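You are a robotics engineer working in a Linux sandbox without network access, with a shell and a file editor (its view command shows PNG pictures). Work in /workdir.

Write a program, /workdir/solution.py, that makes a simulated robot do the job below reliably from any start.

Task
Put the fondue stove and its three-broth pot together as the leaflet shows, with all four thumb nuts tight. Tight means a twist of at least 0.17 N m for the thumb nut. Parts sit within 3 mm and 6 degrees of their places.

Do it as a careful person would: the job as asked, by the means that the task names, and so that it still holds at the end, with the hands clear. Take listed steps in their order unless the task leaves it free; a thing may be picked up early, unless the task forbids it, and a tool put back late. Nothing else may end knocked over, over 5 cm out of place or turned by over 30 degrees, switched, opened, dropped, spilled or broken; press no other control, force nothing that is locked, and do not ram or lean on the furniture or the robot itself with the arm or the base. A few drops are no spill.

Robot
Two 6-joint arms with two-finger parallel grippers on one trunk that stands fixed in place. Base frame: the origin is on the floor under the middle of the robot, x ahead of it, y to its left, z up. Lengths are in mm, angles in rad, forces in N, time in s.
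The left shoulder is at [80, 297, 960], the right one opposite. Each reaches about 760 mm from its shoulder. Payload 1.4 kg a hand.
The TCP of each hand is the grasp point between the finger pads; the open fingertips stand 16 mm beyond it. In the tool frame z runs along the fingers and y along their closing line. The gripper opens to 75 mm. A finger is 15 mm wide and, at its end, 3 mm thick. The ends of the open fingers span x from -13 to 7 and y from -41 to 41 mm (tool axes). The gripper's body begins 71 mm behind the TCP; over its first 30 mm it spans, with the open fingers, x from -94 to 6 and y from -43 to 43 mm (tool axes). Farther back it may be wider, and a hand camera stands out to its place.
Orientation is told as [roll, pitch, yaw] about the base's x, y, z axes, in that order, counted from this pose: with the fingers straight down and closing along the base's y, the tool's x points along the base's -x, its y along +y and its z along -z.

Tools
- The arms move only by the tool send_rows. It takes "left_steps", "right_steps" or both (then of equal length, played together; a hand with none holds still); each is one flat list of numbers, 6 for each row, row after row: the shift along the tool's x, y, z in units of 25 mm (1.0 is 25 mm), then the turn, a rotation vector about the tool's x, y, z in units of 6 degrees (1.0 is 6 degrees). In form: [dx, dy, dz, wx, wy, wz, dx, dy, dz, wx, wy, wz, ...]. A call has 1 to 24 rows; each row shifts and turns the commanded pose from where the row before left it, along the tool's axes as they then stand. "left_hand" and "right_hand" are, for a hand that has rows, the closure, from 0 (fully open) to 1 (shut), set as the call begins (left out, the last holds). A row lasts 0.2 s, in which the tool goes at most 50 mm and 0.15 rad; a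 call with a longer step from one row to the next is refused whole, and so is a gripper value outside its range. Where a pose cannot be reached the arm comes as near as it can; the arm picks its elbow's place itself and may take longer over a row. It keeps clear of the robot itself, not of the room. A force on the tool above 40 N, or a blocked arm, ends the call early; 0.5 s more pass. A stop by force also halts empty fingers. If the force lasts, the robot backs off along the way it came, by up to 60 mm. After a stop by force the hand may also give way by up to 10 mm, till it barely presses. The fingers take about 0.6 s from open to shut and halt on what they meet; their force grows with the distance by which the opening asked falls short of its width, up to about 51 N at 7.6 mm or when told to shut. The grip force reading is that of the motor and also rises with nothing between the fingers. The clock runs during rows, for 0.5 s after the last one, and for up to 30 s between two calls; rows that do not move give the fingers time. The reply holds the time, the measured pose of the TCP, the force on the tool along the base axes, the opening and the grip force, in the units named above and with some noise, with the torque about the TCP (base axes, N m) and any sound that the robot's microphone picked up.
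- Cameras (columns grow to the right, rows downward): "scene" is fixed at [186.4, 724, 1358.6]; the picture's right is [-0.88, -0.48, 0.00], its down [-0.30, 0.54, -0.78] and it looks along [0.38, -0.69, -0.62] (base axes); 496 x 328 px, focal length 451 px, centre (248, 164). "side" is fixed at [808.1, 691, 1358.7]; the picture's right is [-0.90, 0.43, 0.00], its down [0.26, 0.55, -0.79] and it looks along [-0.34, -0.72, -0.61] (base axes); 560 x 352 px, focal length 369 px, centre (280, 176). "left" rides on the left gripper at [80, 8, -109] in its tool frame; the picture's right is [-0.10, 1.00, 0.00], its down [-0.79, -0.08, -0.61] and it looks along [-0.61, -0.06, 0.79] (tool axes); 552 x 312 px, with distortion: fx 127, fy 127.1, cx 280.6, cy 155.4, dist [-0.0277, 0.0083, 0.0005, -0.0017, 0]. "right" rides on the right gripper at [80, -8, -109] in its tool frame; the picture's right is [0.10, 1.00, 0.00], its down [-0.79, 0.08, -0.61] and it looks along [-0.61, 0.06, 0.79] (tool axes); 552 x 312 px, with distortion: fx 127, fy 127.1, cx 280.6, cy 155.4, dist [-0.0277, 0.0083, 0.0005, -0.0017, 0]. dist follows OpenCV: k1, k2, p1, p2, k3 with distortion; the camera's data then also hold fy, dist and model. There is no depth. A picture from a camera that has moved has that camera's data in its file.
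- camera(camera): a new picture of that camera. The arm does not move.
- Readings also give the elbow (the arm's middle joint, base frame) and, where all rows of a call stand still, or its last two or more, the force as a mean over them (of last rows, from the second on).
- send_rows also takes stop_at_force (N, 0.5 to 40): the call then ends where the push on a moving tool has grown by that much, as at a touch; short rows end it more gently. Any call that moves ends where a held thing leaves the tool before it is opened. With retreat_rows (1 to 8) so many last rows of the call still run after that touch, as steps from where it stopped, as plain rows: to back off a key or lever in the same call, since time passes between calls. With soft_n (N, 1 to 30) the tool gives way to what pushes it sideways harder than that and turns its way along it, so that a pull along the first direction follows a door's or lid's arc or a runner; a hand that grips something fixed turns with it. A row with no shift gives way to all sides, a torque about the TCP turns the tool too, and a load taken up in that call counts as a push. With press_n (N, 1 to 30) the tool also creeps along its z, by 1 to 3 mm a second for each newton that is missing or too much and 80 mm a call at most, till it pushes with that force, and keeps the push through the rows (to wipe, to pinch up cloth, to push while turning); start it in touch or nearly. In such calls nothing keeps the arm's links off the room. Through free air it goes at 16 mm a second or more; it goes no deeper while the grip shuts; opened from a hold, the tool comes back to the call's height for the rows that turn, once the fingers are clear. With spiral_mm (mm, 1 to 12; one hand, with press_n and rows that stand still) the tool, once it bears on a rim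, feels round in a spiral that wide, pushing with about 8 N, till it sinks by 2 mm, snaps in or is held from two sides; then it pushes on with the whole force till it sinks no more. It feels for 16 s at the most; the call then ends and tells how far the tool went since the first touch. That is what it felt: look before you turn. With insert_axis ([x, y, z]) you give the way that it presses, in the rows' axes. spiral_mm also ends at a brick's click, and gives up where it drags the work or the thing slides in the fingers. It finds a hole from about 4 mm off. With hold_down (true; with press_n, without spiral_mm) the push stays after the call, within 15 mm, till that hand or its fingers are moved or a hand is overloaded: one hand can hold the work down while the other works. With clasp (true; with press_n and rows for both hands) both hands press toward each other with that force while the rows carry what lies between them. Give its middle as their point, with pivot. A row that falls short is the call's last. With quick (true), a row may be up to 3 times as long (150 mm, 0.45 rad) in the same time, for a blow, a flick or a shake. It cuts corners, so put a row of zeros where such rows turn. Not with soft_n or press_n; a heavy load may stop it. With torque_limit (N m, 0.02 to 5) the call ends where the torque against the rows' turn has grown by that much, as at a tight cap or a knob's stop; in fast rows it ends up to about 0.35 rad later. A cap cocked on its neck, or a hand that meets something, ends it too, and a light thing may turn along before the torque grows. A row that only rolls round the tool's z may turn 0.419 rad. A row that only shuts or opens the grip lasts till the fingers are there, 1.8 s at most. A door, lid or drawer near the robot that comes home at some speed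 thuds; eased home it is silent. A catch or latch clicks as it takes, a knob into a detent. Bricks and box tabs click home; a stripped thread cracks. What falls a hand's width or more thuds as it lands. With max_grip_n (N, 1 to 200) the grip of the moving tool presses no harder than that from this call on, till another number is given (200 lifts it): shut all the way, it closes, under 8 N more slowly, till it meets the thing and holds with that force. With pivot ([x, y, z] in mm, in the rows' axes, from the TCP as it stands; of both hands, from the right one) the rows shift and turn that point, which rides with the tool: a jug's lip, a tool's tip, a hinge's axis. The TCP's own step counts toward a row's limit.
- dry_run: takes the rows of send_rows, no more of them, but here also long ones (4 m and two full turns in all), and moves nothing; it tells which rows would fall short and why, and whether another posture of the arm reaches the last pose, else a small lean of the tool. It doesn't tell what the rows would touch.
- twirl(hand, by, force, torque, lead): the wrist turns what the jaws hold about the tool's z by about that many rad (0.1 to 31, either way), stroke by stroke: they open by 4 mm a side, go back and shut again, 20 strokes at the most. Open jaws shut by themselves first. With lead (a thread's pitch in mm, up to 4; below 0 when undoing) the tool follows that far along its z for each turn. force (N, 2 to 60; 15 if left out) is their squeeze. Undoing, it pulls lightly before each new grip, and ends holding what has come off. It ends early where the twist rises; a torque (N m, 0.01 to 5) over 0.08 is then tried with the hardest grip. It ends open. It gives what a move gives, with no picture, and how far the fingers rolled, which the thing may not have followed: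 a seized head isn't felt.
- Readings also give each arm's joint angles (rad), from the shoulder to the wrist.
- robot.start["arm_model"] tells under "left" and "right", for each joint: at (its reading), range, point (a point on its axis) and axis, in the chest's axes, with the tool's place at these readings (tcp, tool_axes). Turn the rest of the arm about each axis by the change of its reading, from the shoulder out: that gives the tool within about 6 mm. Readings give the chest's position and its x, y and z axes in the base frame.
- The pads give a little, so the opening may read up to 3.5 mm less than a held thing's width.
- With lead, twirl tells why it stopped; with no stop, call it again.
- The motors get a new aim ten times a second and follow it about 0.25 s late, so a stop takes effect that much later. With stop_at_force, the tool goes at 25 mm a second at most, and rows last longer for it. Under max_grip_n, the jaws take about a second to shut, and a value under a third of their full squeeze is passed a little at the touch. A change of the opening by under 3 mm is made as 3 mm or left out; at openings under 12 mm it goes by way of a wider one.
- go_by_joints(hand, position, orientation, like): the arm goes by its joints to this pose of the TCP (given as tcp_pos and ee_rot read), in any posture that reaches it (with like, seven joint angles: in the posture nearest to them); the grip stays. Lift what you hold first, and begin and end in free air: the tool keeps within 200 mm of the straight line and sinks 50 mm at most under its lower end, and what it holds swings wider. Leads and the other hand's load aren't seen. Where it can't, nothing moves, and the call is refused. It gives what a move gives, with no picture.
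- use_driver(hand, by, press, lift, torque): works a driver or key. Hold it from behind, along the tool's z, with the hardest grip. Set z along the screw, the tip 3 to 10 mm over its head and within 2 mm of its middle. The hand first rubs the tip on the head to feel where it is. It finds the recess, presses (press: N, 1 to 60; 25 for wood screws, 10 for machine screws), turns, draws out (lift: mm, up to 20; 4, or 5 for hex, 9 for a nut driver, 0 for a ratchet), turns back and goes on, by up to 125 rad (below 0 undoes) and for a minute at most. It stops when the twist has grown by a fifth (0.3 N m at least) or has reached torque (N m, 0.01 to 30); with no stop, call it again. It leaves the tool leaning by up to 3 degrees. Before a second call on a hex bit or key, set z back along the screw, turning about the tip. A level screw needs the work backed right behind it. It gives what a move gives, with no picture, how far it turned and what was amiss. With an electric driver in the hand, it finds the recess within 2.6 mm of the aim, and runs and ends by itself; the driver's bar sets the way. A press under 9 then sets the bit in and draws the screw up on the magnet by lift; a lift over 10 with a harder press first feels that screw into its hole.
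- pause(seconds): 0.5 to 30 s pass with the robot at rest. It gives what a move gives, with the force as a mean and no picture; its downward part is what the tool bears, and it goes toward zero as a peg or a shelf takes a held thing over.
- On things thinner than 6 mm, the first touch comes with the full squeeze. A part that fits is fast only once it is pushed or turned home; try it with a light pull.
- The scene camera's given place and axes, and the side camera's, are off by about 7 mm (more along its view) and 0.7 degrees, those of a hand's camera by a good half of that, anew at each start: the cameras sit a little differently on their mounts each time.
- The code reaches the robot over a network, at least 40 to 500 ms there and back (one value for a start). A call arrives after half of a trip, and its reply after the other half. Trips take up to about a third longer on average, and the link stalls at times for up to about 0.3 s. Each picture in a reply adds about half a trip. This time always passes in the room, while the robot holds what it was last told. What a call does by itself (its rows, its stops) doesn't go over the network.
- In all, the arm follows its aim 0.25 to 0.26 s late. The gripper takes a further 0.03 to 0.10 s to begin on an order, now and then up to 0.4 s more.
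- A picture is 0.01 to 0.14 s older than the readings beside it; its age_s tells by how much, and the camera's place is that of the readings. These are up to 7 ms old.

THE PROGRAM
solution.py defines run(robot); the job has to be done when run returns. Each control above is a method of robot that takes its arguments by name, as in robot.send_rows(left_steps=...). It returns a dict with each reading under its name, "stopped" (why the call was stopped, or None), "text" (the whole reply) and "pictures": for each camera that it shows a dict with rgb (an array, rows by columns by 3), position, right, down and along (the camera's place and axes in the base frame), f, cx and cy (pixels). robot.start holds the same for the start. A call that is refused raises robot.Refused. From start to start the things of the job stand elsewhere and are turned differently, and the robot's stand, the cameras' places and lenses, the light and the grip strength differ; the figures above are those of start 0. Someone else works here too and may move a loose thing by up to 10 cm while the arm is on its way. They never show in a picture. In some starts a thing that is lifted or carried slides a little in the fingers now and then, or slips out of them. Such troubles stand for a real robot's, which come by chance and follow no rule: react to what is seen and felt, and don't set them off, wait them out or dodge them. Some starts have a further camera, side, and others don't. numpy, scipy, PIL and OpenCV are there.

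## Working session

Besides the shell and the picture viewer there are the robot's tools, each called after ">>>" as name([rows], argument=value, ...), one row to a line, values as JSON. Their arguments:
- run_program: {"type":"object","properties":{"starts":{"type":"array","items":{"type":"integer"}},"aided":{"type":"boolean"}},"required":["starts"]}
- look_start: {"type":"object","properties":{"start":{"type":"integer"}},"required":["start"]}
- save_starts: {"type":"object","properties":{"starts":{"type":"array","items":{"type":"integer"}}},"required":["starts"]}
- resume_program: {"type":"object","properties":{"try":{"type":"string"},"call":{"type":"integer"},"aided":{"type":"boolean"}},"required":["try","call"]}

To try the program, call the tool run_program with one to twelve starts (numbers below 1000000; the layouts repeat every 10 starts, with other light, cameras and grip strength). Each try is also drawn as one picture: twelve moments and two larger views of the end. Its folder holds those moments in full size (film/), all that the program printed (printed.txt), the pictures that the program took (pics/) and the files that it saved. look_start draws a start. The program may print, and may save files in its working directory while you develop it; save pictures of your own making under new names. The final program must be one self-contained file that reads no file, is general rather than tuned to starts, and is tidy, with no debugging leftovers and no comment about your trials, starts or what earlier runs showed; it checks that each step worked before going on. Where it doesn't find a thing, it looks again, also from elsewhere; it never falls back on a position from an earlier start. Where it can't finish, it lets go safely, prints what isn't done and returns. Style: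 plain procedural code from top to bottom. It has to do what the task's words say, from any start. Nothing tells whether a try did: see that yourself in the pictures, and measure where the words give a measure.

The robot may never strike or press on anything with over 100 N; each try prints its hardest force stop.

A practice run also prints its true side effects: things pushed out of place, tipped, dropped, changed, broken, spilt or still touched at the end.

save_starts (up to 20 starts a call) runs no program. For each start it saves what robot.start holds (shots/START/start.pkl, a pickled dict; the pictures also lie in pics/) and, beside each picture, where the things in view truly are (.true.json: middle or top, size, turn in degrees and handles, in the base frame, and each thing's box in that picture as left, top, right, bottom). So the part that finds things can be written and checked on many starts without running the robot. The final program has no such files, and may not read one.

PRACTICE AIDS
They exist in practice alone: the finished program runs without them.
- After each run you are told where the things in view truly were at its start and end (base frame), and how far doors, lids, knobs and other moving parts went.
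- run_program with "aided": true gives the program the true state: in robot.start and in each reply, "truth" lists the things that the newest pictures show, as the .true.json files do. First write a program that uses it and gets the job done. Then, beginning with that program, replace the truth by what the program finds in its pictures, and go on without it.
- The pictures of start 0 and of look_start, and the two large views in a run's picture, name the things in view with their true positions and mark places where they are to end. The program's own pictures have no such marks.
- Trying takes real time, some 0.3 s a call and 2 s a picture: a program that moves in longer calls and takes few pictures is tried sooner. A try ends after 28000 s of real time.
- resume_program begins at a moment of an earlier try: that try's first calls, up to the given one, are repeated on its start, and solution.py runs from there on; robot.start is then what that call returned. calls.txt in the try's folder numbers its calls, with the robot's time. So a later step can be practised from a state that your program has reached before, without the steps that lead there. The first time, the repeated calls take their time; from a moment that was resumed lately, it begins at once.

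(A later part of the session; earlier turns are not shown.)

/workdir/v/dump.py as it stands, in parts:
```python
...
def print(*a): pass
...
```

```bash
cd /workdir; cat src/g_plan.py; cat z_run.py devlog.py
```

```text
# ---------------------------------------------------------------- planning

COURSES = np.arange(36) * 10 * DEG
TILTS = np.arange(0, 71, 5) * DEG


def skin(shape):
    """Points all over a shape."""
    points = []
    for solid in shape:
        points += [np.linspace(a, b, int(norm(b - a) / 5) + 2) for a, b in solid.get("edges", ())]
        for a, b in zip(solid.get("profile", ())[:-1], solid.get("profile", ())[1:]):
            for radius, z in np.linspace(a, b, int(norm(b - a) / 10) + 2):
                angles = np.linspace(0, 2 * np.pi, int(1.2 * radius) + 5, endpoint=False)
                points.append(solid["at"] + UP * z + radius * heading(angles))
    return np.unique(np.concatenate(points).round(1), axis=0)


SKINS = {kind: skin(shape) for kind, shape in SHAPES.items()}


def hand_blocks(arm, opening, load=None):
    """The convex solids of a hand, and of the part that it holds, in the tool's frame."""
    blocks = [block(solid["corners"] + (0, side * opening / 2, 0), "blind") for side in (-1, 1) for solid in FINGERS[side]]
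    blocks += HAND + HAND_CAMERA[SIDES[arm["name"]]]
    if load:
        points = apply(load["offset"], SKINS[load["kind"]])
        ways = np.array(np.meshgrid(*[(-1, 0, 1)] * 3)).reshape(3, -1).T @ load["offset"][:3, :3].T
        blocks.append(block(points[np.unique((points @ ways.T).argmax(0))], "blind"))
    return blocks


def clearances(poses, blocks, things):
    """How near the blocks come, at each of the poses, to each of the things."""
    result = np.full((len(poses), len(things)), 25.0)
    corners = np.concatenate([solid["corners"] for solid in blocks])
    low, high = corners.min(0) - 25, corners.max(0) + 25
    floor = (poses[:, 2, :3] @ corners.T).min(1) + poses[:, 2, 3] - 25
    for k, thing in enumerate(things):
        points = apply(pose_of(thing), SKINS[thing["kind"]])
        near = np.flatnonzero((floor < points[:, 2].max()) & (norm(poses[:, :2, 3] - points[:, :2].mean(0)) < 330))
        local = ((points - poses[near, None, :3, 3]) @ poses[near, :3, :3]).astype(np.float32)
        rows, columns = np.nonzero(np.all((local > low) & (local < high), -1) & (points[:, 2] > floor[near, None]))
        local = local[rows, columns].T
        apart = np.min([(solid["planes"][:, :3] @ local + solid["planes"][:, 3:]).max(0) for solid in blocks], 0)
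        np.minimum.at(result[:, k], near[rows], apart)
    return result


def strain(arm, poses):
    """The cost of the arm's posture for each of the poses: it grows near full stretch and near the joints' stops."""
    cost = np.full(poses.shape[:-2], np.inf)
    near = norm(poses[..., :3, 3] - 240 * poses[..., :3, 2] - arm["points"][1]) < 620
    if near.any():
        angles, miss = solve(arm, poses[near])
        _, points, axes = forward(arm, angles)
        upper, lower = (np.cross(points[:, k + 1] - points[:, k], axes[:, 1]) for k in (1, 2))
        slack = norm(upper) + norm(lower) - norm(upper + lower)
        room = np.minimum(angles - arm["range"][0], arm["range"][1] - angles).min(1) / DEG
        cost[near] = np.where((miss < 0.3) & (slack > 6) & (room > 3), 12 * np.exp(-slack / 16) + 3 * np.exp(-room / 8), np.inf)
    return cost


def trespass(poses, blocks):
    """The cost of coming near the table or the robot's stand, or of reaching out beyond the patch where the parts lay."""
    corners = np.concatenate([solid["corners"] for solid in blocks[2:3] + blocks[5:6] + HAND + blocks[8:10]])
    world = poses[:, None, :3, 3] + corners @ np.swapaxes(poses[:, :3, :3], 1, 2)
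    low, high = WORLD["patch"]
    beyond = np.max([3 * (low[1] + 15 - world[..., 1]), world[..., 1] - high[1] - 40, world[..., 0] - high[0]], (0, 2))
    height = world[..., 2].min(1) - TABLE
    off_stand = np.maximum(world[..., 0] - 190, world[..., 2] - 970).min(1) > 0
    tips = (poses[:, 2, :3] @ np.r_[blocks[0]["corners"], blocks[3]["corners"]].T).min(1) + poses[:, 2, 3] - TABLE
    return np.where((height > 8) & (tips > 0.3) & off_stand, 0.03 * np.maximum(beyond, 0) + 3 * np.exp(-height / 8), np.inf)


def room_needed(thing, own):
    """Small parts that stand loose are given a wide berth; the part in question and the stove need less."""
    return -1.0 if thing is own else 0.0 if on_stove(thing) else 7.0 if thing["kind"] == "leg" else 3.0


def on_stove(part):
    return part["kind"] == "base" or part["carrier"] is PARTS[0]


def pose_costs(arm, poses, opening, things, own, rise):
    """What it costs to come down by rise to each of the poses; infinite where the hand would touch something."""
    cost = np.maximum(strain(arm, poses), strain(arm, shifted(poses, UP * rise)))
    blocks, possible = hand_blocks(arm, opening), np.isfinite(cost)
    apart = np.min([clearances(shifted(poses[possible], UP * z), blocks, things) for z in (0, 18, 40)], 0)
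    spare = apart - [room_needed(thing, own) for thing in things]
    weights = np.array([2 if thing is own else 4 for thing in things])
    cost[possible] += trespass(poses[possible], blocks) + np.where(spare > 0, weights * np.exp(-np.abs(spare) / 4), np.inf).sum(1)
    return cost


def grips_of(grip, tilts=TILTS):
    """The ways to hold a part, as TCP poses in its frame: by course, tilt and side."""
    course, tilt, side = np.meshgrid(COURSES, tilts, [-1, 1] if "wall" in grip else [0], indexing="ij")
    bite = 16 - min((grip["top"] - grip["low"]) / 2, 14)
    place = np.stack([-bite * np.sin(tilt) - np.cos(tilt), side * grip.get("wall", 0),
                      grip["low"] + 16 * np.cos(tilt) + 7 * np.abs(np.sin(tilt))], -1)
    return frame(axes=rot(np.multiply.outer(course, UP))) @ frame(place, aimed(0, tilt))


def hooks_of(grip):
    """The TCP's poses, in a hollow part's frame, with the shut fingertips just behind its near wall.

    A hand that lies flat reaches farthest; rolled, it keeps its camera off the table."""
    course, tilt, roll = np.meshgrid(COURSES, TILTS, np.radians([0, -55, 55]), indexing="ij")
    slope = np.tan(tilt + np.abs(roll) / 7)
    depth = np.clip(10 / (slope + 0.1), 3, 7)
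    tip = np.stack([grip["width"] / 2 - grip["wall"] + 5 + depth * slope, 0 * tilt, grip["top"] - depth], -1)
    corner = np.stack([0 * roll + 7, -3.8 * np.sign(roll), 0 * roll + 16], -1)
    hand = frame(tip, aimed(0, tilt) @ rot(np.multiply.outer(roll, UP))) @ frame(-corner)
    return frame(axes=rot(np.multiply.outer(course, UP))) @ hand


HOLDS = {kind: grips_of(grip) for kind, grip in GRIPS.items()}
LYING_HOLDS = grips_of(dict(low=52, top=63), np.radians([-80, -70, -60, -50, -40, -30, 30, 40, 50, 55, 60, 65]))
OTHER_END = frame((0, 0, 80), rot((np.pi, 0, 0)))


def lying(part):
    return part["kind"] == "leg" and abs(pose_of(part)[2, 2]) < 0.6


def known_parts(*but):
    return [part for part in PARTS if part["found"] and not any(part is other for other in but)]


def repetition(poses):
    """The cost of poses that are like those already tried for this step."""
    return sum(2 * np.exp(-(norm((poses - tried)[..., :3, 3]) / 25) ** 2 - (norm((poses - tried)[..., :3, 2]) / 0.25) ** 2)
               for tried in WORLD["tried"])


def pick_costs(part, holds, opening=None):
    """By arm, the cost of each way to take hold of a part where it is."""
    poses = pose_of(part) @ holds
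    extra = 0.6 * (160 * DEG - lean_of(poses)) ** 2 + repetition(poses)
    return {name: pose_costs(arm, poses, opening or GRIPS[part["kind"]]["opening"], known_parts(), part, 45) + extra
            for name, arm in ARMS.items()}


def place_costs(part, holds, goal, rise):
    """By arm, the cost of each way to hold a part at a goal."""
    return {name: pose_costs(arm, goal @ holds, GRIPS[part["kind"]]["opening"], known_parts(part), part, rise)
            for name, arm in ARMS.items()}


def least(costs):
    return min(cost.min() for cost in costs.values())


def cheapest(plans):
    return min(plans, key=lambda plan: plan["cost"], default={"cost": np.inf})


def best_of(poses, cost):
    return poses[np.unravel_index(cost.argmin(), cost.shape)]


def best_transfer(part, holds, picks, places, goal, period):
    """The cheapest grip that serves at both ends; the goal may be turned by any multiple of the period."""
    plans = []
    for name, place in places.items():
        for turn in range(0, len(COURSES), max(period // 10, 1)):
            cost = picks[name] + np.roll(place, -turn, 0)
            plans.append({"cost": cost.min(), "move": "park", "part": part, "arm": ARMS[name], "grip": best_of(holds, cost),
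                          "goal": goal @ upright(0, 0, 0, COURSES[turn])})
    return cheapest(plans)


def resampled(track, marks, wanted):
    return np.stack([np.interp(wanted, marks, angles) for angles in track.T], 1)


def paced(arm, track, pace):
    """The same track of joint angles in steps of at most so many mm."""
    poses = tool(arm, track)
    steps = gap(poses[1:], poses[:-1])
    marks = np.r_[0, np.cumsum(np.maximum(norm(steps[:, :3]), 280 * norm(steps[:, 3:])) + 1e-6)]
    return resampled(track, marks, np.linspace(0, marks[-1], int(marks[-1] / pace) + 2)[1:])


def route(arm, goal):
    """A track of joint angles to the goal, as clear of the parts as can be. What is out of reach on the way is cut short."""
    start, last = tool(arm), solve(arm, goal)[0]
    blocks, things = hand_blocks(arm, max(arm["width"], arm["opening"]), arm["load"]), known_parts(arm["load"])
    best = np.inf, None
    for rise in (0, 30, 60, 100, 150, 200):
        for pull in (0, 50, 110):
            cost, top = 0.004 * (rise + pull), max(start[2, 3], goal[2, 3]) + rise
            if cost > best[0]:
                continue
            ends = [[pose, shifted(pose, UP * min(top - pose[2, 3], 90 - pull / 2)),
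                     shifted(pose, UP * (top - pose[2, 3]) + pull * heading(bearing(arm["points"][0] - pose[:3, 3])))]
                    for pose in (start, goal)]
            track, miss = solve(arm, between(ends[0] + ends[1][::-1], 15), arm["angles"])
            track = np.vstack([arm["angles"], track[miss < 1], last])
            poses = tool(arm, paced(arm, track, 15))
            spare = clearances(poses, blocks, things).min(1)
            cost += 5 * np.sum(np.exp(-spare / 4) - np.exp(-25 / 4)) + np.minimum(trespass(poses, blocks), 500).mean()
            cost += 0.1 * np.minimum(strain(arm, poses), 10).sum() + 0.1 * np.sum(miss >= 1)
            best = min(best, (cost, track), key=lambda pair: pair[0])
    return paced(arm, best[1], 30)


def room_round(places, *but):
    """How far places on the table are from the nearest part."""
    return cKDTree(np.concatenate([apply(pose_of(other), SKINS[other["kind"]])[:, :2]
                                   for other in known_parts(*but)])).query(places[:, :2])[0]


def free_spots(part, reach, cost_of):
    """A few places on the table with so much room round them, well apart and the cheapest first."""
    spots = lattice(*WORLD["patch"], 10)[:, :2]
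    spots = spots[(spots @ WORLD["hull"][:, :2].T + WORLD["hull"][:, 2]).max(1) < -0.7 * reach]
    room = room_round(spots, part) - reach
    costs = np.where(room > 8, cost_of(spots) + 3 * np.exp(-room / 30), np.inf)
    chosen = []
    while len(chosen) < 8 and np.isfinite(costs.min()):
        chosen.append(spots[costs.argmin()])
        costs[norm(spots - chosen[-1]) < 55] = np.inf
    return [np.r_[spot, 0] for spot in chosen]


def reach_of(part):
    return norm(SKINS[part["kind"]][:, :2]).max()


def stretch_cost(spots, costs, easy=400):
    """A rough cost for getting at spots with the arm that has the best of the given costs."""
    arm = ARMS[min(costs, key=lambda name: costs[name].min())]
    return ((norm(spots - arm["points"][0, :2]) - easy) / 150) ** 2


def best_relay(part, picks, places, goal):
    """The cheapest way to set a part down at a spot from which another grip takes it on to its goal."""
    holds, period, plans = HOLDS[part["kind"]], KINDS[part["kind"]]["period"], []
    for spot in free_spots(part, reach_of(part), lambda spots: stretch_cost(spots, picks) + stretch_cost(spots, places)):
        there = place_costs(part, holds, shifted(STANDING, spot), 45)
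        for turn in range(period // 10 or 1):
            turned = {name: np.roll(cost, -turn, 0) for name, cost in there.items()}
            plans.append(best_transfer(part, holds, picks, turned, upright(*spot, COURSES[turn]) @ STANDING, period))
            plans[-1]["cost"] += best_transfer(part, holds, turned, places, goal, period)["cost"] + 1
    return cheapest(plans)


def place_of(seat):
    """The pose that a seat asks of its part; in a stack, as near to the stove's axis as the part below allows."""
    pose = pose_of(PARTS[0]) @ seat["offset"]
    if seat["on"] != "base":
        pose[:2, 3] += 0.7 * (pose_of(named(seat["on"])[0]) - pose)[:2, 3]
    return pose


def best_hook(part):
    """The cheapest way to hook the fingertips into a hollow part and pull it nearer."""
    hooks = hooks_of(GRIPS[part["kind"]])
    pulls = -45 * heading(COURSES + yaw_of(pose_of(part)))
    room = np.min([room_round(middle_of(part) + share * pulls, part) for share in (0.5, 1)], 0) - KINDS[part["kind"]]["foot"]
    plans = []
    for name, cost in pick_costs(part, hooks, 3).items():
        nearer = pulls @ heading(bearing(ARMS[name]["points"][0] - middle_of(part)))
        cost = cost + np.where((room > 8) & (nearer > 25), 10 - nearer / 10, np.inf)[:, None, None] + [0, 2, 2]
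        plans.append({"cost": cost.min(), "move": "hook", "part": part, "arm": ARMS[name], "grip": best_of(hooks, cost),
                      "goal": shifted(pose_of(part), pulls[cost.min((1, 2)).argmin()])})
    return cheapest(plans)


def swung(part, grips, slant):
    """A part's pose after jaws that shut aslant have turned it about the place where they hold it."""
    pivots = frame((pose_of(part) @ grips)[..., :3, 3])
    return pivots @ upright(0, 0, 0, slant) @ inv(pivots) @ pose_of(part)


def best_righting(leg):
    """The cheapest way to stand a fallen leg up; failing that, to lay it where and how that can be done."""
    ways = []
    for end in (np.eye(4), OTHER_END):
        for slant in np.radians([0, -20, 20, -40, 40]):
            holds = inv(pose_of(leg)) @ swung(leg, end @ LYING_HOLDS, slant) @ end @ LYING_HOLDS
            costs = pick_costs(leg, holds, GRIPS["leg"]["opening"] + 40 * abs(slant))
            ways.append(({name: cost + 6 * abs(slant) for name, cost in costs.items()}, {"end": end, "slant": slant}))
    picks = min((costs for costs, _ in ways), key=least)
    stands = [shifted(STANDING, spot) for spot in free_spots(leg, 14, lambda spots: stretch_cost(spots, picks, 520))]
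    stands = [(place_costs(leg, LYING_HOLDS, goal, 45), goal) for goal in stands]
    plans = [{**best_transfer(leg, LYING_HOLDS, costs, *stand, 0), **way} for costs, way in ways for stand in stands]
    for spot in free_spots(leg, 42, lambda spots: stretch_cost(spots, picks, 330))[:4] if cheapest(plans)["cost"] > 12 else ():
        goals = [upright(*spot, yaw) @ LYING for yaw in COURSES[::3]]
        there = [place_costs(leg, LYING_HOLDS, goal, 45) for goal in goals]
        onward = [cheapest(best_transfer(leg, LYING_HOLDS, costs, *stand, 0) for stand in stands)["cost"] for costs in there]
        for k, goal in enumerate(goals):
            plan = cheapest({**best_transfer(leg, LYING_HOLDS, costs, there[k], goal, 360), **way} for costs, way in ways)
            plans.append({**plan, "cost": plan["cost"] + min(onward[k], onward[k - 6]) + 3})
    return cheapest(plans)


def best_move(parts, seat):
    """The cheapest next move of one of the parts toward a seat: straight there, by way of the table or nearer on a hook."""
    if lying(parts[0]):
        return cheapest(best_righting(part) for part in parts)
    kind, goal = seat["kind"], place_of(seat)
    places = {name: cost + strain(ARMS[name], goal @ HOLDS[kind])
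              for name, cost in place_costs(parts[0], HOLDS[kind], goal, seat["entry"] + 18).items()}
    picks = [pick_costs(part, HOLDS[kind]) for part in parts]
    plan = cheapest({**best_transfer(part, HOLDS[kind], costs, places, goal, KINDS[kind]["period"]), "move": "fit"}
                    for part, costs in zip(parts, picks))
    costs, part = min(zip(picks, parts), key=lambda pair: least(pair[0]))
    if plan["cost"] > 8 and np.isfinite(least(costs)):
        plan = cheapest([plan, best_relay(part, costs, places, goal)])
    if least(costs) > 8 and "wall" in GRIPS[kind] and not on_stove(part):
        plan = cheapest([plan, best_hook(part)])
    return plan


def best_clearing(parts, seat):
    """The cheapest way to take away a small part that stands in the way of the next move."""
    hindrances = []
    for other in known_parts(*parts):
        if not on_stove(other) and not lying(other) and KINDS[other["kind"]]["foot"] < 30:
            other["found"] = False
            hindrances.append((best_move(parts, seat), other))
            other["found"] = True
    plans = []
    for freed, other in sorted(hindrances, key=lambda pair: pair[0]["cost"])[:2]:
        if not np.isfinite(freed["cost"]):
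            break
        holds, offset = HOLDS[other["kind"]], other["offset"]
        picks, busy = pick_costs(other, holds), [middle_of(other), middle_of(freed["part"]), freed["goal"][:3, 3]]
        for spot in free_spots(other, reach_of(other), lambda spots: stretch_cost(spots, picks)
                               + sum(20 * np.exp(-norm(spots - place[:2]) / 60) for place in busy))[:4]:
            goal = other["offset"] = shifted(STANDING, spot)
            plans.append(best_transfer(other, holds, picks, place_costs(other, holds, goal, 45), goal, 0))
            plans[-1]["cost"] = 0.5 * plans[-1]["cost"] + best_move(parts, seat)["cost"]
            other["offset"] = offset
    return cheapest(plans)


def best_parking(arm):
    """The pose on the table in which a hand can most easily leave what it holds."""
    part = arm["load"]
    spots = free_spots(part, reach_of(part), lambda spots: ((norm(spots - arm["points"][0, :2]) - 450) / 150) ** 2)
    goals = np.array([part["came_from"]] + [upright(*spot, yaw) @ STANDING for spot in spots for yaw in COURSES])
    cost = pose_costs(arm, goals @ inv(part["offset"]), GRIPS[part["kind"]]["opening"], known_parts(part), part, 45)
    return goals[(cost + 2 * (np.arange(len(goals)) > 0)).argmin()]


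def turning_pose(nut):
    """The pose at which the fingers take a nut on its rod, however far down it is."""
    return shifted(pose_of(nut), UP * (NUT_DOWN + 2.5 - nut["offset"][2, 3]))


def best_strokes(nut):
    """The arm, the first grip and the angle of the strokes that turn a nut on its rod farthest for the least cost."""
    plans, poses = [], turning_pose(nut) @ HOLDS["nut"]
    for name, cost in place_costs(nut, HOLDS["nut"], turning_pose(nut), 33).items():
        room = clearances(poses.reshape(-1, 4, 4), HAND + HAND_CAMERA[SIDES[name]], known_parts()).min(1)
        cost = cost + 15 * np.maximum(7 - room, 0).reshape(cost.shape)
        for count in range(3, 14):
            along = np.array([np.roll(cost, k, 0) for k in range(count)])
            total = (along.mean(0) + along.max(0)) / 2 + 35 / count + 3 * TILTS[:, None] ** 4 + repetition(poses) / 2
            plans.append({"cost": total.min(), "arm": ARMS[name], "span": COURSES[count - 1], "grip": best_of(HOLDS["nut"], total)})
    return cheapest(plans)


# ---------------------------------------------------------------- getting about

# Where the hands wait: x, y, z, course and tilt in degrees.
HOMES = {"left": (270, 420, 1020, 15, 12), "right": (290, -320, 1020, 0, 12)}


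def station(x, y, z, course, tilt):
    return frame((x, y, z), aimed(course * DEG, tilt * DEG))


def lead(arm, goal, opening=None):
    """Takes a hand to a pose in free air."""
    for _ in range(3):
        follow({arm["name"]: route(arm, goal)}, opening=opening)
        if norm(gap(goal, tool(arm)) * LEVER) < 40:
            return
    check(False, f"the {arm['name']} hand falls short")


def send_home(arm):
    home = station(*HOMES[arm["name"]])
    if norm(gap(home, tool(arm)) * LEVER) > 40:
        lead(arm, home)


def travel(arm, goal, opening=None):
    """Takes a hand to a pose in free air; the other hand goes out of its way first, unless it grips something."""
    for other in ARMS.values():
        if other is not arm and other["opening"] > 0:
            send_home(other)
    lead(arm, goal, opening)


def rise(arm, height):
    """Lifts a hand straight up, as far as it can follow."""
    poses = shifted(tool(arm), np.outer(np.linspace(height, 0, 8), UP))
    glide({arm["name"]: [poses[np.argmax(solve(arm, poses, arm["angles"])[1] < 1)]]}, pace=12)


def begin(robot):
    connect(robot)
    start_tracking(robot.start)
    WORLD.update(seats=list_seats(), tried=[], draws=0)
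    survey()
    WORLD["first_place"] = pose_of(PARTS[0])[:3, 3]


def withdraw():
    """Leaves the hands empty and clear of the table."""
    for _ in range(3):
        try:
            if not all(seat["done"] for seat in WORLD["seats"]):
                free_hands()
            for arm in ARMS.values():
                send_home(arm)
            return
        except Exception as trouble:
            print(f"Trouble in withdrawing: {trouble}")


def run(robot):
    try:
        begin(robot)
        assemble()
    except Exception as trouble:
        print(f"Trouble in looking about: {trouble}")
    withdraw()
    undone = [seat["kind"] for seat in WORLD["seats"] if not seat["done"]]
    print("Not done: " + ", ".join(undone) if undone else "The stove is put together.")

# ---- development wrapper (not in the final program)
import pickle as _pickle, time as _time, traceback as _tb
np.set_printoptions(precision=1, suppress=True, linewidth=170)
_LOG = []; _NOTES = []; _SEEN = {}
def err(P): return np.r_[P[:3, 3], rotvec(P) / DEG]
def note(*a): _NOTES.append(f'{len(_LOG) - 1} ' + ' '.join(' '.join(str(x).split()).replace('[ ', '[').replace(' ]', ']') if isinstance(x, np.ndarray) else str(x) for x in a))
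def _strip(r):
    r = dict(r); r['pictures'] = {c: {k: v for k, v in p.items() if k != 'rgb'} for c, p in r.get('pictures', {}).items()}
    return r
class _Spy:
    def __init__(s, robot): s.r = robot; s.start = robot.start; s.Refused = robot.Refused; _LOG.append(('start', {}, _strip(robot.start)))
    def __getattr__(s, n):
        def f(**k):
            r = getattr(s.r, n)(**k); _LOG.append((n, k, _strip(r)))
            if r.get('stopped'): note('STOP', r['stopped'])
            if 'out of reach' in r.get('text', ''): note('REACH', r['text'].split('out of reach')[1][35:140])
            return r
        return f
_digest = digest
def digest(view, *a):
    _digest(view, *a); arm = view['camera']['carrier']
    _SEEN[len(_LOG) - 1] = dict(pose=view['pose'], tool=tool(arm) if arm else None, things=[(t['kind'], t['pose'], t.get('support'), t.get('shown'), t['offset'][1, 3]) for t in scene_for(view)])
_fill = fill
def fill(seat):
    if _LOG[-1][0] != 'start': _pickle.dump(({k: v for k, v in WORLD.items() if k not in ('robot', 'reply')}, ARMS, CAMERAS, PARTS), open(f'state_{len(_LOG) - 1 + _BASE}.pkl', 'wb'))
    return _fill(seat)
_BASE = 0; _STATE = None
#STATE
if _STATE:
    import base64 as _b64, zlib as _z
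    def begin(robot):
        w, a, c, p = _pickle.loads(_z.decompress(_b64.b64decode(_STATE)))
        WORLD.update(w, robot=robot); ARMS.update(a); CAMERAS.update(c); PARTS[:] = p
        for part in PARTS: part['shape'] = SHAPES[part['kind']]
        for seat in WORLD['seats']:
            if not seat['done']: seat.update(SEATS[seat['kind']]); seat['offset'][2, 3] = seat['height']
_run = run
def run(robot):
    t0 = _time.time(); c0 = _time.process_time()
    try: _run(_Spy(robot))
    except BaseException: print(_tb.format_exc()[-900:])
    finally:
        _pickle.dump(_LOG, open('log.pkl', 'wb')); _pickle.dump(_SEEN, open('seen.pkl', 'wb')); open('notes.txt', 'w').write('\n'.join(_NOTES) + '\n')
        print('DEV calls', len(_LOG), 'pics', sum(n == 'camera' for n, k, r in _LOG), 'real', round(_time.time() - t0), 'cpu', round(_time.process_time() - c0))
```

```bash
cd /workdir; cat src/b2_kinds.py src/b1_shapes.py; cat nt.sh rp.py; ls runs | tail -15
```

```text
# foot: radius on the table; period: degrees after which it looks the same (0: round);
# sure, likely: the scores that count as a find in one picture and in several.
KINDS = {
    "base": dict(count=1, foot=87, period=90, sure=0.42, likely=0.3),
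    "pot": dict(count=1, foot=63, period=180, sure=0.33, likely=0.22),
    "ring": dict(count=1, foot=75, period=90, sure=0.45, likely=0.35),
    "tin": dict(count=1, foot=25, period=0, sure=0.4, likely=0.3),
    "cover": dict(count=1, foot=29, period=0, sure=0.4, likely=0.3),
    "cup": dict(count=1, foot=29, period=0, sure=0.46, likely=0.33),
    "snuffer": dict(count=1, foot=25, period=0, sure=0.5, likely=0.3),
    "dish": dict(count=1, foot=45, period=0, sure=0.4, likely=0.24),
    "guard": dict(count=1, foot=72, period=0, sure=0.4, likely=0.22),
    "leg": dict(count=4, foot=11, period=0, sure=0.4, likely=0.27),
    "nut": dict(count=4, foot=12, period=0, sure=0.4, likely=0.3),
    "divider": dict(count=1, foot=20, period=120, sure=0.4, likely=0.28),
}
ROOM = (230, -640), (870, 540)

# width: what lies between the pads; opening: on the way there; low, top: the heights between which the pads hold;
# wall: for a part that is held by its wall, that wall's radius.
GRIPS = {
    "base": dict(width=6, opening=30, low=42, top=70),
    "dish": dict(width=3, opening=17, low=8, top=20, wall=45.5),
    "cup": dict(width=58, opening=75, low=11, top=28),
    "tin": dict(width=50, opening=67, low=27, top=38),
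    "cover": dict(width=58, opening=75, low=3, top=19),
    "snuffer": dict(width=15, opening=33, low=10, top=22),
    "leg": dict(width=22, opening=42, low=45, top=80),
    "ring": dict(width=18.5, opening=36, low=1.5, top=10, wall=66),
    "nut": dict(width=25, opening=42, low=1.5, top=13),
    "pot": dict(width=4, opening=22, low=58, top=90, wall=68.5),
    "divider": dict(width=17, opening=35, low=74, top=96),
    "guard": dict(width=4, opening=20, low=15, top=23, wall=45),
}

# The leaflet's steps in order. height: of the part's place above the table; entry: how far above that place it first
# meets its seat; rim: the radius at which it does; play: the room that the seat leaves; yaw: its turn on the base;
# bevel: the height of a bevel at its foot that leads it in.
SEATS = {
    "dish": dict(on="base", height=12, entry=6, rim=47, play=1.5),
    "cup": dict(on="dish", height=16, entry=6.5, rim=29, play=1.5),
    "tin": dict(on="cup", height=20, entry=24, rim=25, play=1),
    "cover": dict(on="tin", height=44, entry=14, rim=26, play=1),
    "snuffer": dict(on="cover", height=59, entry=4, rim=12, play=1.2),
    "leg": dict(on="base", height=18, entry=101, rim=4, play=1.2),
    "ring": dict(on="base", height=98, entry=21, rim=80, play=0.8),
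    "nut": dict(on="base", height=114, entry=5, rim=3, play=0.2),
    "pot": dict(on="ring", height=100, entry=8, rim=55, play=1.8, yaw=90 * DEG),
    "divider": dict(on="pot", height=112, entry=79, rim=50, play=1.2, bevel=4.5),
    "guard": dict(on="pot", height=183, entry=8, rim=60, play=1.5),
}
NUT_DOWN = 108.0  # the height of a nut that bears on the ring
TWIST = 0.33  # N m; well above what counts as tight, as the joints' friction shows in the reading
SLIPPING_TWIST = 0.24  # N m; asked for once the pads must be slipping round a nut


def mirrored(corners, side, look):
    return [block([(x, side * y, z) for x, y, z in corners], look)]


CORNERS = np.array([(67.0, 67.0), (67.0, -67.0), (-67.0, 67.0), (-67.0, -67.0)])
BLADE = [(x, y, z) for x, z in ((0, 0), (60.8, 0), (65.2, 4.4), (65.2, 64), (0, 64)) for y in (-1, 1)]
SHAPES = {
    "base": [slab((0, 0, 9), (87.5, 87.5, 9), "slate"), lathe([(48.5, 18.05), (0, 18.05)], ["mirror"])]
            + [lathe([(3, 18), (3, 119), (0, 119)], ["rod"] * 2, corner) for corner in CORNERS],
    "dish": [lathe([(0, 0), (47, 0), (47, 20), (44, 20), (44, 4), (34, 4), (34, 10.5), (30.7, 10), (30.7, 4), (0, 4)],
                   ["mirror", "mirror", "steel", "shade", "shade", "shade", "steel", "shade", "shade"])],
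    "cup": [lathe([(0, 0), (29, 0), (29, 28), (26, 28), (26, 4), (0, 4)], ["black"] * 3 + ["pit"] * 2)],
    "tin": [lathe([(0, 0), (25, 0), (25, 37), (21.3, 38), (0, 38)], ["blue", "blue", "blue", "paste"])],
    "cover": [lathe([(26, 0), (29, 0), (29, 19), (13.3, 19), (13.3, 16), (26, 16), (26, 0)], ["brass"] * 6)],
    "snuffer": [lathe([(7.8, 8.7), (7.8, 22), (0, 22)], ["black"] * 2),
                lathe([(0, 0), (12, 0), (12, 4), (25, 7), (25, 8.4), (0, 8.8)], ["dim"] * 3 + ["steel"] * 2)],
    "leg": [lathe([(4.4, 0), (10.3, 0), (10.8, 0.5), (10.8, 79.5), (10.3, 80), (4.4, 80), (4.4, 0)], ["wood"] * 5 + ["hole"])],
    "ring": [lathe([(57, 0), (76.3, 0), (76.3, 10), (57, 10), (57, 0)], ["black"] * 4)]
            + [lathe([(4, 0), (12.5, 0), (12.5, 10), (4, 10), (4, 0)], ["black"] * 4, corner) for corner in CORNERS]
            + [slab((*0.84 * corner, 5), (7, 7, 5), "black", bearing(corner)) for corner in CORNERS],
    "nut": [lathe([(3, 0), (11.3, 0), (12.5, 1.2), (12.5, 11.8), (11.3, 13), (3, 13), (3, 0)], ["brass"] * 5 + ["hole"])],
    "pot": [lathe([(0, 0), (55, 0), (55, 7), (66, 7), (70, 12), (70, 90), (67.5, 90), (67, 11), (0, 11)],
                  ["red"] * 6 + ["cream"] * 2)]
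           + [slab((side * 84, 0, 69), (16, 15, 5), "black") for side in (-1, 1)],
    "divider": [lathe([(0, 67), (8.6, 67), (8.6, 96), (0, 96)], ["black"] * 3)]
               + [block(apply(upright(0, 0, 0, turn), BLADE), "mirror") for turn in np.radians([0, 120, 240])],
    "guard": [lathe([(63, 0), (66, 0), (66, 7.5), (72, 9), (47, 13), (47, 23), (43.5, 23), (43.5, 7.5), (63, 7.5), (63, 0)],
                    ["rod"] * 3 + ["mirror"] * 4 + ["rod"] * 2)],
}
FINGER_TIP = [(7, 0, 16), (7, 2.3, 16), (-4, 0, 16), (-4, 2, 16), (-16, 0, 3.6), (-16, 2, 3.6)]
FINGER_WAIST = [(7, 0, -10.7), (7, 7.2, -10.7), (-25.3, 0, -10.7), (-25.3, 3, -10.7)]
FINGER_ROOT = [(7, 0, -48), (7, 22.7, -48), (-49, 0, -48), (-49, 10, -48)]
FINGER_MOUNT = [(x, y, z) for x in (9, -90) for y in (-2, 28) for z in (-46, -75)]
FINGER_HULL = FINGER_MOUNT + [(x, y, 22) for x in (12, -12) for y in (-5, 9)]
FINGERS = {side: mirrored(FINGER_TIP + FINGER_WAIST, side, "finger") + mirrored(FINGER_WAIST + FINGER_ROOT, side, "finger")
           + mirrored(FINGER_MOUNT, side, "blind") for side in (-1, 1)}
FINGER_BLINDS = {side: mirrored(FINGER_HULL, side, "blind") for side in (-1, 1)}
HAND = [slab((-43, 0, -80), (53, 50, 23), "blind"), slab((-43, 0, -150), (34, 34, 50), "blind")]
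HAND_CAMERA = {side: [block(apply(frame((86.7, 8 * side, -117.7), rot((0, -0.66, 0))), slab((0, 0, 0), (15, 15, 15), "blind")["corners"]),
                            "blind"), slab((40, 5 * side, -118), (50, 12, 9), "blind")] for side in (-1, 1)}
# nt.sh run from to [extra grep -v pattern]: compact notes
grep -v "hover\| at \| width\| shut\|regain\|stroke\|  seen\|lifted\|over \|above\|felt\|lower\|centred\|torque grew\|it sank${4:+\|$4}" runs/$1*/notes.txt | awk -v a=${2:-0} -v b=${3:-99999} '$1>=a && $1<=b' | sed 's/; the commanded pose is now the measured one//; s/stopped in row//; s/np.float64//g; s/\. / /g; s/\.\]/]/g' | awk '$2=="peck"{n++; next} $2=="down"{printf "[%d pecks] ", n; n=0; next} {print}' | cut -c1-125
# exec(open('rp.py').read()); replay(run, upto) : replays a run's own program from its last checkpoint till call upto (exclusive)
import pickle,glob,os,re,sys,time
def _loadlog(run):
    L=pickle.load(open(f'runs/{run}/log.pkl','rb'))
    F={c:sorted(glob.glob(f'runs/{run}/pics/*_{c}.png'),key=lambda f:int(os.path.basename(f).split('_')[0])) for c in('left','right','scene','side')}
    for name,k,r in L:
        for c,p in r.get('pictures',{}).items(): p['file']=F[c].pop(0)
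    return L
class _R:
    Refused=RuntimeError
    def __init__(s,L,n,upto,each): s.L,s.n,s.upto,s.each=L,n,upto,each;s.start=L[0][2]
    def __getattr__(s,name):
        def f(**k):
            s.n+=1
            if s.each: s.each(s.n,name,k)
            if s.n>=s.upto or s.L[s.n][0]!=name: raise SystemExit(s.n)
            r=s.L[s.n][2]
            for p in r.get('pictures',{}).values(): p['rgb']=cv2.imread(p['file'])[...,::-1]
            return r
        return f
def replay(run,upto,each=None,patch='',frm=None):
    global R
    exec(open(f'runs/{run}/solution.py').read().split('# ---- development wrapper')[0]+'\nimport traceback as _tb\ndef err(P): return np.r_[P[:3, 3], rotvec(P) / DEG]\ndef note(*a): pass\n'+patch,globals())
    np.set_printoptions(precision=1,suppress=True,linewidth=170)
    L=_loadlog(run);n=max(k for k in (int(re.search(r'state_(\d+)',f)[1]) for f in glob.glob(f'runs/{run}/state_*.pkl')) if k<(frm or upto))
    w,a,c,p=pickle.load(open(f'runs/{run}/state_{n}.pkl','rb'));R=_R(L,n,upto,each);WORLD.clear();WORLD.update(w,robot=R,reply=L[n][2]);ARMS.update(a);CAMERAS.update(c);PARTS[:]=p
    try: assemble()
    except SystemExit as e:
        if e.code!=upto: print('replay diverged at',e.code)
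019_start38
020_start43
020_start48
021_start50
021_start51
021_start52
021_start53
021_start54
021_start55
021_start56
021_start57
021_start58
021_start59
021_start62
021_start67
```

```bash
cd /workdir; cat > t45.py <<'E'
import glob,re,sys,collections,numpy as np
S=collections.defaultdict(list);R=collections.defaultdict(list)
for f in sorted(sum([glob.glob(f'runs/{r}*/notes.txt') for r in sys.argv[1:]],[])):
    pend=[]
    for l in open(f):
        w=l.split()
        if len(w)<3: continue
        if w[1]=='regain': pend.append((w[2],float(w[3]),float(w[4])));continue
        m=re.match(r'\d+\s+(\w+) (?:[\d.]+ )?(\w+) ([\d.]+)/(\d+)',l)
        if m and m[1] in('hover','shut','lifted','over','probe','left','seen','tight','above'):
            own=[p for p in pend if p[0]==m[2]]
            S[m[2],m[1]].append(own[-1][1] if own else float(m[3]))
            if own and own[-1][2]>=own[-1][1]+.12: R[m[2],m[1]].append(own[-1][1:])
        pend=[]
for kind in 'dish cup tin cover snuffer leg ring nut pot divider guard'.split():
    print(kind,' | '.join(f"{lab} {np.percentile(S[kind,lab],[0,10,50]).round(2).tolist()} {len(R[kind,lab])}/{len(S[kind,lab])}".replace('0.','.').replace(', ',' ') for lab in('hover','shut','lifted','over','above','probe','left','seen') if S[kind,lab]))
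E
python3 t45.py 020 021
```

```text
dish hover [.55 .59 .68] 0/40 | shut [.34 .58 .7] 3/18 | lifted [.58 .69 .8] 0/18 | over [.53 .67 .8] 0/15 | above [.63 .7 .8] 0/20 | probe [.33 .64 .82] 3/20 | left [.45 .57 .68] 0/14
cup hover [.08 .71 .81] 1/31 | shut [.72 .88 .97] 0/15 | lifted [.7 .8 .87] 0/15 | over [.74 .85 .96] 0/14 | above [.8 .85 .94] 0/14 | probe [.71 .77 .94] 0/14 | left [.71 .74 .86] 0/14
tin hover [.14 .79 .96] 1/36 | shut [.67 .8 .88] 1/17 | lifted [.49 .79 .9] 1/17 | over [.74 .84 .89] 0/15 | above [.23 .85 .91] 1/15 | probe [.59 .82 .86] 1/15 | left [.64 .71 .84] 1/17
cover hover [.76 .82 .94] 0/34 | shut [.76 .83 .93] 0/17 | lifted [.78 .82 .92] 0/16 | over [.86 .87 .94] 0/14 | above [.78 .86 .91] 0/14 | probe [.9 .92 .94] 0/14 | left [.94 .95 .98] 0/14
snuffer hover [.37 .51 .66] 1/32 | shut [.46 .48 .57] 7/16 | lifted [.4 .44 .65] 3/16 | over [.56 .64 .8] 2/14 | above [.6 .66 .8] 2/16 | probe [.65 .68 .8] 2/16 | left [.81 .86 .91] 0/14
leg hover [.51 .87 .95] 2/122 | shut [.39 .8 .97] 3/61 | lifted [.61 .75 .95] 2/61 | over [.69 .92 .96] 1/56 | above [.63 .89 .96] 0/59 | probe [.74 .89 .96] 0/59 | left [.81 .91 .97] 0/56
ring hover [.4 .94 .98] 0/30 | shut [.44 .89 .96] 1/15 | lifted [.21 .89 .96] 1/15 | over [.9 .92 .98] 0/14 | above [.89 .94 .98] 0/14 | probe [.91 .92 .98] 0/14 | left [.9 .9 .94] 0/14
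nut hover [.0 .83 .99] 5/129 | shut [.48 .63 .87] 6/62 | lifted [.38 .55 .85] 9/62 | over [.61 .72 .89] 2/57 | above [.63 .75 .88] 1/63 | probe [.54 .7 .84] 4/63 | left [.23 .79 .96] 2/59 | seen [.1 .79 .9] 0/1080
pot hover [.04 .55 .64] 0/29 | shut [.1 .21 .48] 5/14 | lifted [.17 .53 .63] 1/14 | over [.13 .57 .65] 0/13 | above [.11 .34 .66] 1/15 | probe [.18 .66 .7] 0/14 | left [.71 .72 .79] 0/12
divider hover [.24 .44 .51] 1/25 | shut [.09 .15 .42] 2/12 | lifted [.26 .34 .42] 0/12 | over [.57 .58 .66] 1/12 | above [.45 .57 .64] 1/13 | probe [.61 .63 .73] 0/13 | left [.21 .33 .9] 3/14
guard hover [.35 .56 .64] 4/30 | shut [.24 .31 .54] 6/14 | lifted [.47 .47 .57] 1/14 | over [.36 .46 .56] 3/14 | above [.37 .48 .61] 1/15 | probe [.42 .55 .63] 3/15 | left [.15 .52 .67] 2/18
```

```bash
cd /workdir; awk '$1>=85 && $1<=135' runs/021_start56/notes.txt | sed 's/\. / /g; s/\.\]/]/g' | cut -c1-130; grep -n "regain ring 0.21" runs/02[01]*/notes.txt; grep -n "regain tin 0.[24]" runs/02[01]*/notes.txt
```

```text
86  left cup 0.87/46 [0.9 0.6 0.2 -0.2 0.2 -0.3] base 0.92/261 [498 -52.2 -0.2]
86 fit tin [498.6 -51.3] right cost 2.5 tilt 30 
88  hover tin 0.98/81 [0.2 1 -0]
90  hover tin 0.92/87 [-0.4 0.3 -0]
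92  at [0.3 0.5 0.5 -0 -0 -0]
93  width 48.5 50.5
94  shut tin 0.81/68 [-1.1 0.3 -1.5 0.1 -0.8 0.1]
96  lifted tin 0.90/75 [-0.8 0.4 -1.1 0.3 -3.4 0] 48.5 [-0.3, 0.6, -2.8]
98  over tin 0.83/72 base 0.88/243 [1.6 0.8 37.8 -0.7 -0.5 0.2]
103   above tin 0.84/68 [-0.4 -0.3 8.2 0.1 0.1 -0]
105   sunk tin 0.84/68 [3.8 1.7 8.3 0.4 -0.4 -0]
106  probe tin 0.87/71 [3.7 1 7.9 0.4 -0.4 -0.1]
107   felt tin 0.87/71 [1.7 1.1 -22.6 3.3 -2 0.4]
108   regain tin 0.49 0.76
108  spiral tin 0.76/45 [-0.1 -0.1 -22.1 6.2 -4.1 -9.2] base 0.91/238 [496.9 -52.5 -0.2]
111   centred tin 0.76/45 [0.9 1.5 -21.4 6.6 -4.2 -9.2]
115   regain tin 0.64 0.84
115  left tin 0.84/50 [4 2.5 -1.2 6.2 -5.6 -5.5] base 0.85/265 [496.8 -52.2 -0.1]
117  left tin 0.78/24 [3.9 2.1 -1.5 6 -5.4 -5.5] base 0.91/214 [496.3 -52.6 -0.3]
119  left tin 0.78/24 [4.3 1.5 -1.7 5.2 -6.7 -5.8] base 0.85/194 [497 -51.5 -0.1]
119 TROUBLE the tin doesn't sit in its place 
119 fit tin [497.7 -51.1] right cost 4.3 tilt 30 
121  hover tin 0.85/48 [0.3 -1.6 -1.4]
123  hover tin 0.79/52 [0.5 -0.4 -0.4]
124  at [0.9 -0.2 1.1 0.1 -0.3 -0.1]
125  width 52.3 50.9
126   regain tin 0.67 0.88
126  shut tin 0.88/45 [-2.2 3.1 -4 1.7 2.3 -4.4]
128   regain tin 0.49 0.76
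128  lifted tin 0.76/98 [6 1.4 -13.9 0.9 6.5 -1.9] 51.6 [1.5, -0.7, -3.3]
130  over tin 0.74/100 base 0.87/211 [-2.7 -0.2 43.2 0 0.8 -0.3]
134   regain tin 0.23 0.55
runs/021_start50/notes.txt:211:418   regain ring 0.21 0.87
runs/021_start56/notes.txt:48:108   regain tin 0.49 0.76
runs/021_start56/notes.txt:63:128   regain tin 0.49 0.76
runs/021_start56/notes.txt:66:134   regain tin 0.23 0.55
```

```bash
cd /workdir; awk '$1>=134 && $1<=150' runs/021_start56/notes.txt | sed 's/\. / /g; s/\.\]/]/g' | cut -c1-130; awk '$1>=412 && $1<=422' runs/021_start50/notes.txt | sed 's/\. / /g; s/\.\]/]/g' | cut -c1-130; cat show.py | head -20; python3 show.py 021_start56 2.5 3 106:190,50,370,220 108:190,50,370,220 115:190,50,370,220 126:190,50,370,220 128:190,50,370,220 134:190,50,370,220
```

```text
134   regain tin 0.23 0.55
136   above tin 0.55/89 [1.7 1.9 9.3 0.5 -0.4 0.2]
413   regain ring 0.40 0.41
413  hover ring 0.40/221 [0.2 -1.4 -0.4]
414  at [-0.2 -0.4 0.5 -0.2 -0.3 -0.2]
415  width 19.7 51.2
416   regain ring 0.44 0.71
416  shut ring 0.71/188 [1.2 1.7 -2.5 5.8 -0.3 -5.4]
418   regain ring 0.21 0.87
418  lifted ring 0.87/195 [1.8 0.4 -2.2 0.7 -1.8 -1.7] 19.2 [0.7, -0.3, -5.0]
420  over ring 0.90/169 base 0.83/111 [-7.2 -1.3 37.7 1.2 0.9 -1.2]
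# show.py run scale cols n[:l,t,r,b] ...   overlays of the believed scene on the pictures of calls n (crop in the turned picture); n- = no overlay
exec(open('dev.py').read())
run,s,cols=sys.argv[1],float(sys.argv[2]),int(sys.argv[3]);run=os.path.basename(glob.glob(f'runs/{run}*')[0])
L=loadlog(run);S=pickle.load(open(f'runs/{run}/seen.pkl','rb'));ims=[];crop=None
def logged(n):
    v=make_view(next(iter(L[n][2]['pictures'].values())));v['pose']=S[n]['pose']
    return v,[dict(kind=k,pose=P,shape=SHAPES[k] if k!='finger' else FINGERS[1 if y>0 else -1]) for k,P,_,_,y in S[n]['things']]
for a in sys.argv[4:]:
    a,_,c=a.partition(':');n=max(k for k in S if k<=int(a.rstrip('-')));crop=[int(int(x)*s) for x in c.split(',')] if c else crop
    v,T=logged(n);im=draw(v,None if a[-1]=='-' else T,s)
    if crop: im=im[crop[1]:crop[3],crop[0]:crop[2]].copy()
    cv2.putText(im,str(n),(3,14),0,.5,(0,255,255));ims.append(im)
grid(ims,cols)
```

View /workdir/v/m.png

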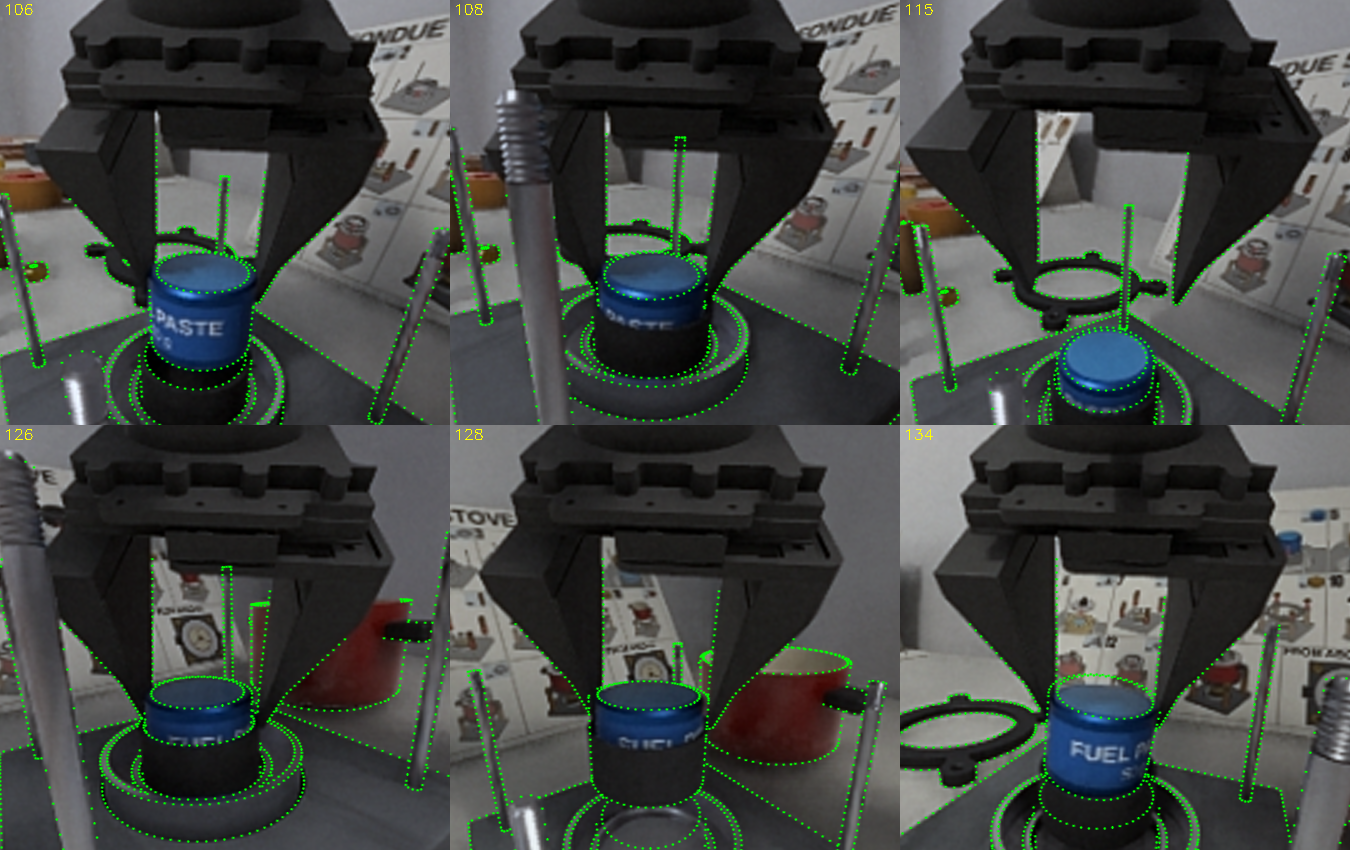

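```bash
cd /workdir; export OMP_NUM_THREADS=1 OPENBLAS_NUM_THREADS=1; python3 t34.py 021_start56 right 98 107 | cut -c1-170; python3 st.py 021 | awk '{print}' | wc -l; cat st.py | head -30
```

```text
98 cam 0 169.2 dc -0.00 -0.00  0.00 | dq -0.09 -0.04  0.24 -0.30 -0.02 -0.11 | lag  0.06 -0.27  0.11 -0.40  0.29  0.43
99 rows 2 170.9 dc -0.19 -1.12  2.34 | dq -0.14 -0.49  2.06 -2.29 -0.29  0.10 | lag  0.01 -0.90  0.38 -0.71 -0.65  0.58
100 rows 2 172.0 dc  0.05 -0.05  0.04 | dq  0.02 -0.21  0.27 -0.11 -0.20  0.33 | lag  0.04 -0.74  0.15 -0.05 -0.58  0.39
101 cam 0 172.0 dc -0.00 -0.00  0.00 | dq -0.06 -0.07  0.32 -0.18  0.04 -0.05 | lag  0.10 -0.66 -0.16  0.13 -0.62  0.43
102 rows 2 173.5 dc  0.11  0.64 -0.13 | dq  0.22  0.14 -0.05  0.11 -0.10  0.03 | lag -0.00 -0.16 -0.25  0.04 -0.63  0.47
103 rows 2 174.6 dc -0.13  0.00 -0.11 | dq -0.13 -0.00 -0.12 -0.24 -0.20  0.05 | lag -0.00 -0.16 -0.24 -0.58 -0.46  0.44
104 rows 2 175.9 dc  0.01  0.35 -0.22 | dq -0.03  0.14 -0.13 -0.13  0.00 -0.01 | lag  0.04  0.05 -0.33 -0.44 -0.46  0.45
105 rows 2 177.0 dc  0.03  0.24 -0.05 | dq -0.00  0.30 -0.47 -0.31 -0.05 -0.01 | lag  0.07 -0.00  0.09 -0.14 -0.41  0.46
106 cam 0 177.0 dc -0.00 -0.00  0.00 | dq -0.05  0.01  0.20 -0.08 -0.02 -0.04 | lag  0.12 -0.01 -0.11 -0.06 -0.39  0.50
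11
# st.py run [kinds]: one line per insertion
import sys,glob,re
rows={}
for f in sorted(glob.glob(f'runs/{sys.argv[1]}*/notes.txt')):
    s=re.search(r'start(\d+)',f)[1];cur=None
    for l in open(f):
        w=l.split();v=[float(x) for x in re.search(r'\[(.*?)\]',l)[1].split()] if len(w)>2 and w[1] in('probe','spiral','left') else None
        if len(w)<2: continue
        if w[1]=='fit': cur=[f'{s}@{w[0]}'];rows.setdefault(w[2],[]).append(cur)
        elif w[1] in('park','hook','tighten'): cur=None
        elif cur is not None and v:
            if w[1]=='left': cur.append('L%.0f'%(v[0]**2+v[1]**2)**.5+('' if abs(v[2])<2.8 else 'z%.0f'%v[2]))
            else: cur.append(w[1][0]+'%.0f'%-v[2]+('' if (v[0]**2+v[1]**2)**.5<3 else 'o%.0f'%(v[0]**2+v[1]**2)**.5)+('' if (v[3]**2+v[4]**2)**.5<3 else 't%.0f'%(v[3]**2+v[4]**2)**.5))
        elif cur is not None and w[1]=='TROUBLE': cur.append('!');cur=None
for k,R in rows.items():
    if len(sys.argv)>2 and k not in sys.argv[2:]: continue
    easy=[r for r in R if len(r)==3 and r[1][0]=='p' and r[2][0]=='L' and '!' not in r];sp=[r for r in R if len(r)==4 and r[2][0]=='s' and r[3][0]=='L' and 't' not in r[2]]
    print(k,'direct',len(easy),'spiral',len(sp),'|',' | '.join(' '.join(r) for r in R if r not in easy and r not in sp and r[1:]!=['!']))
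```

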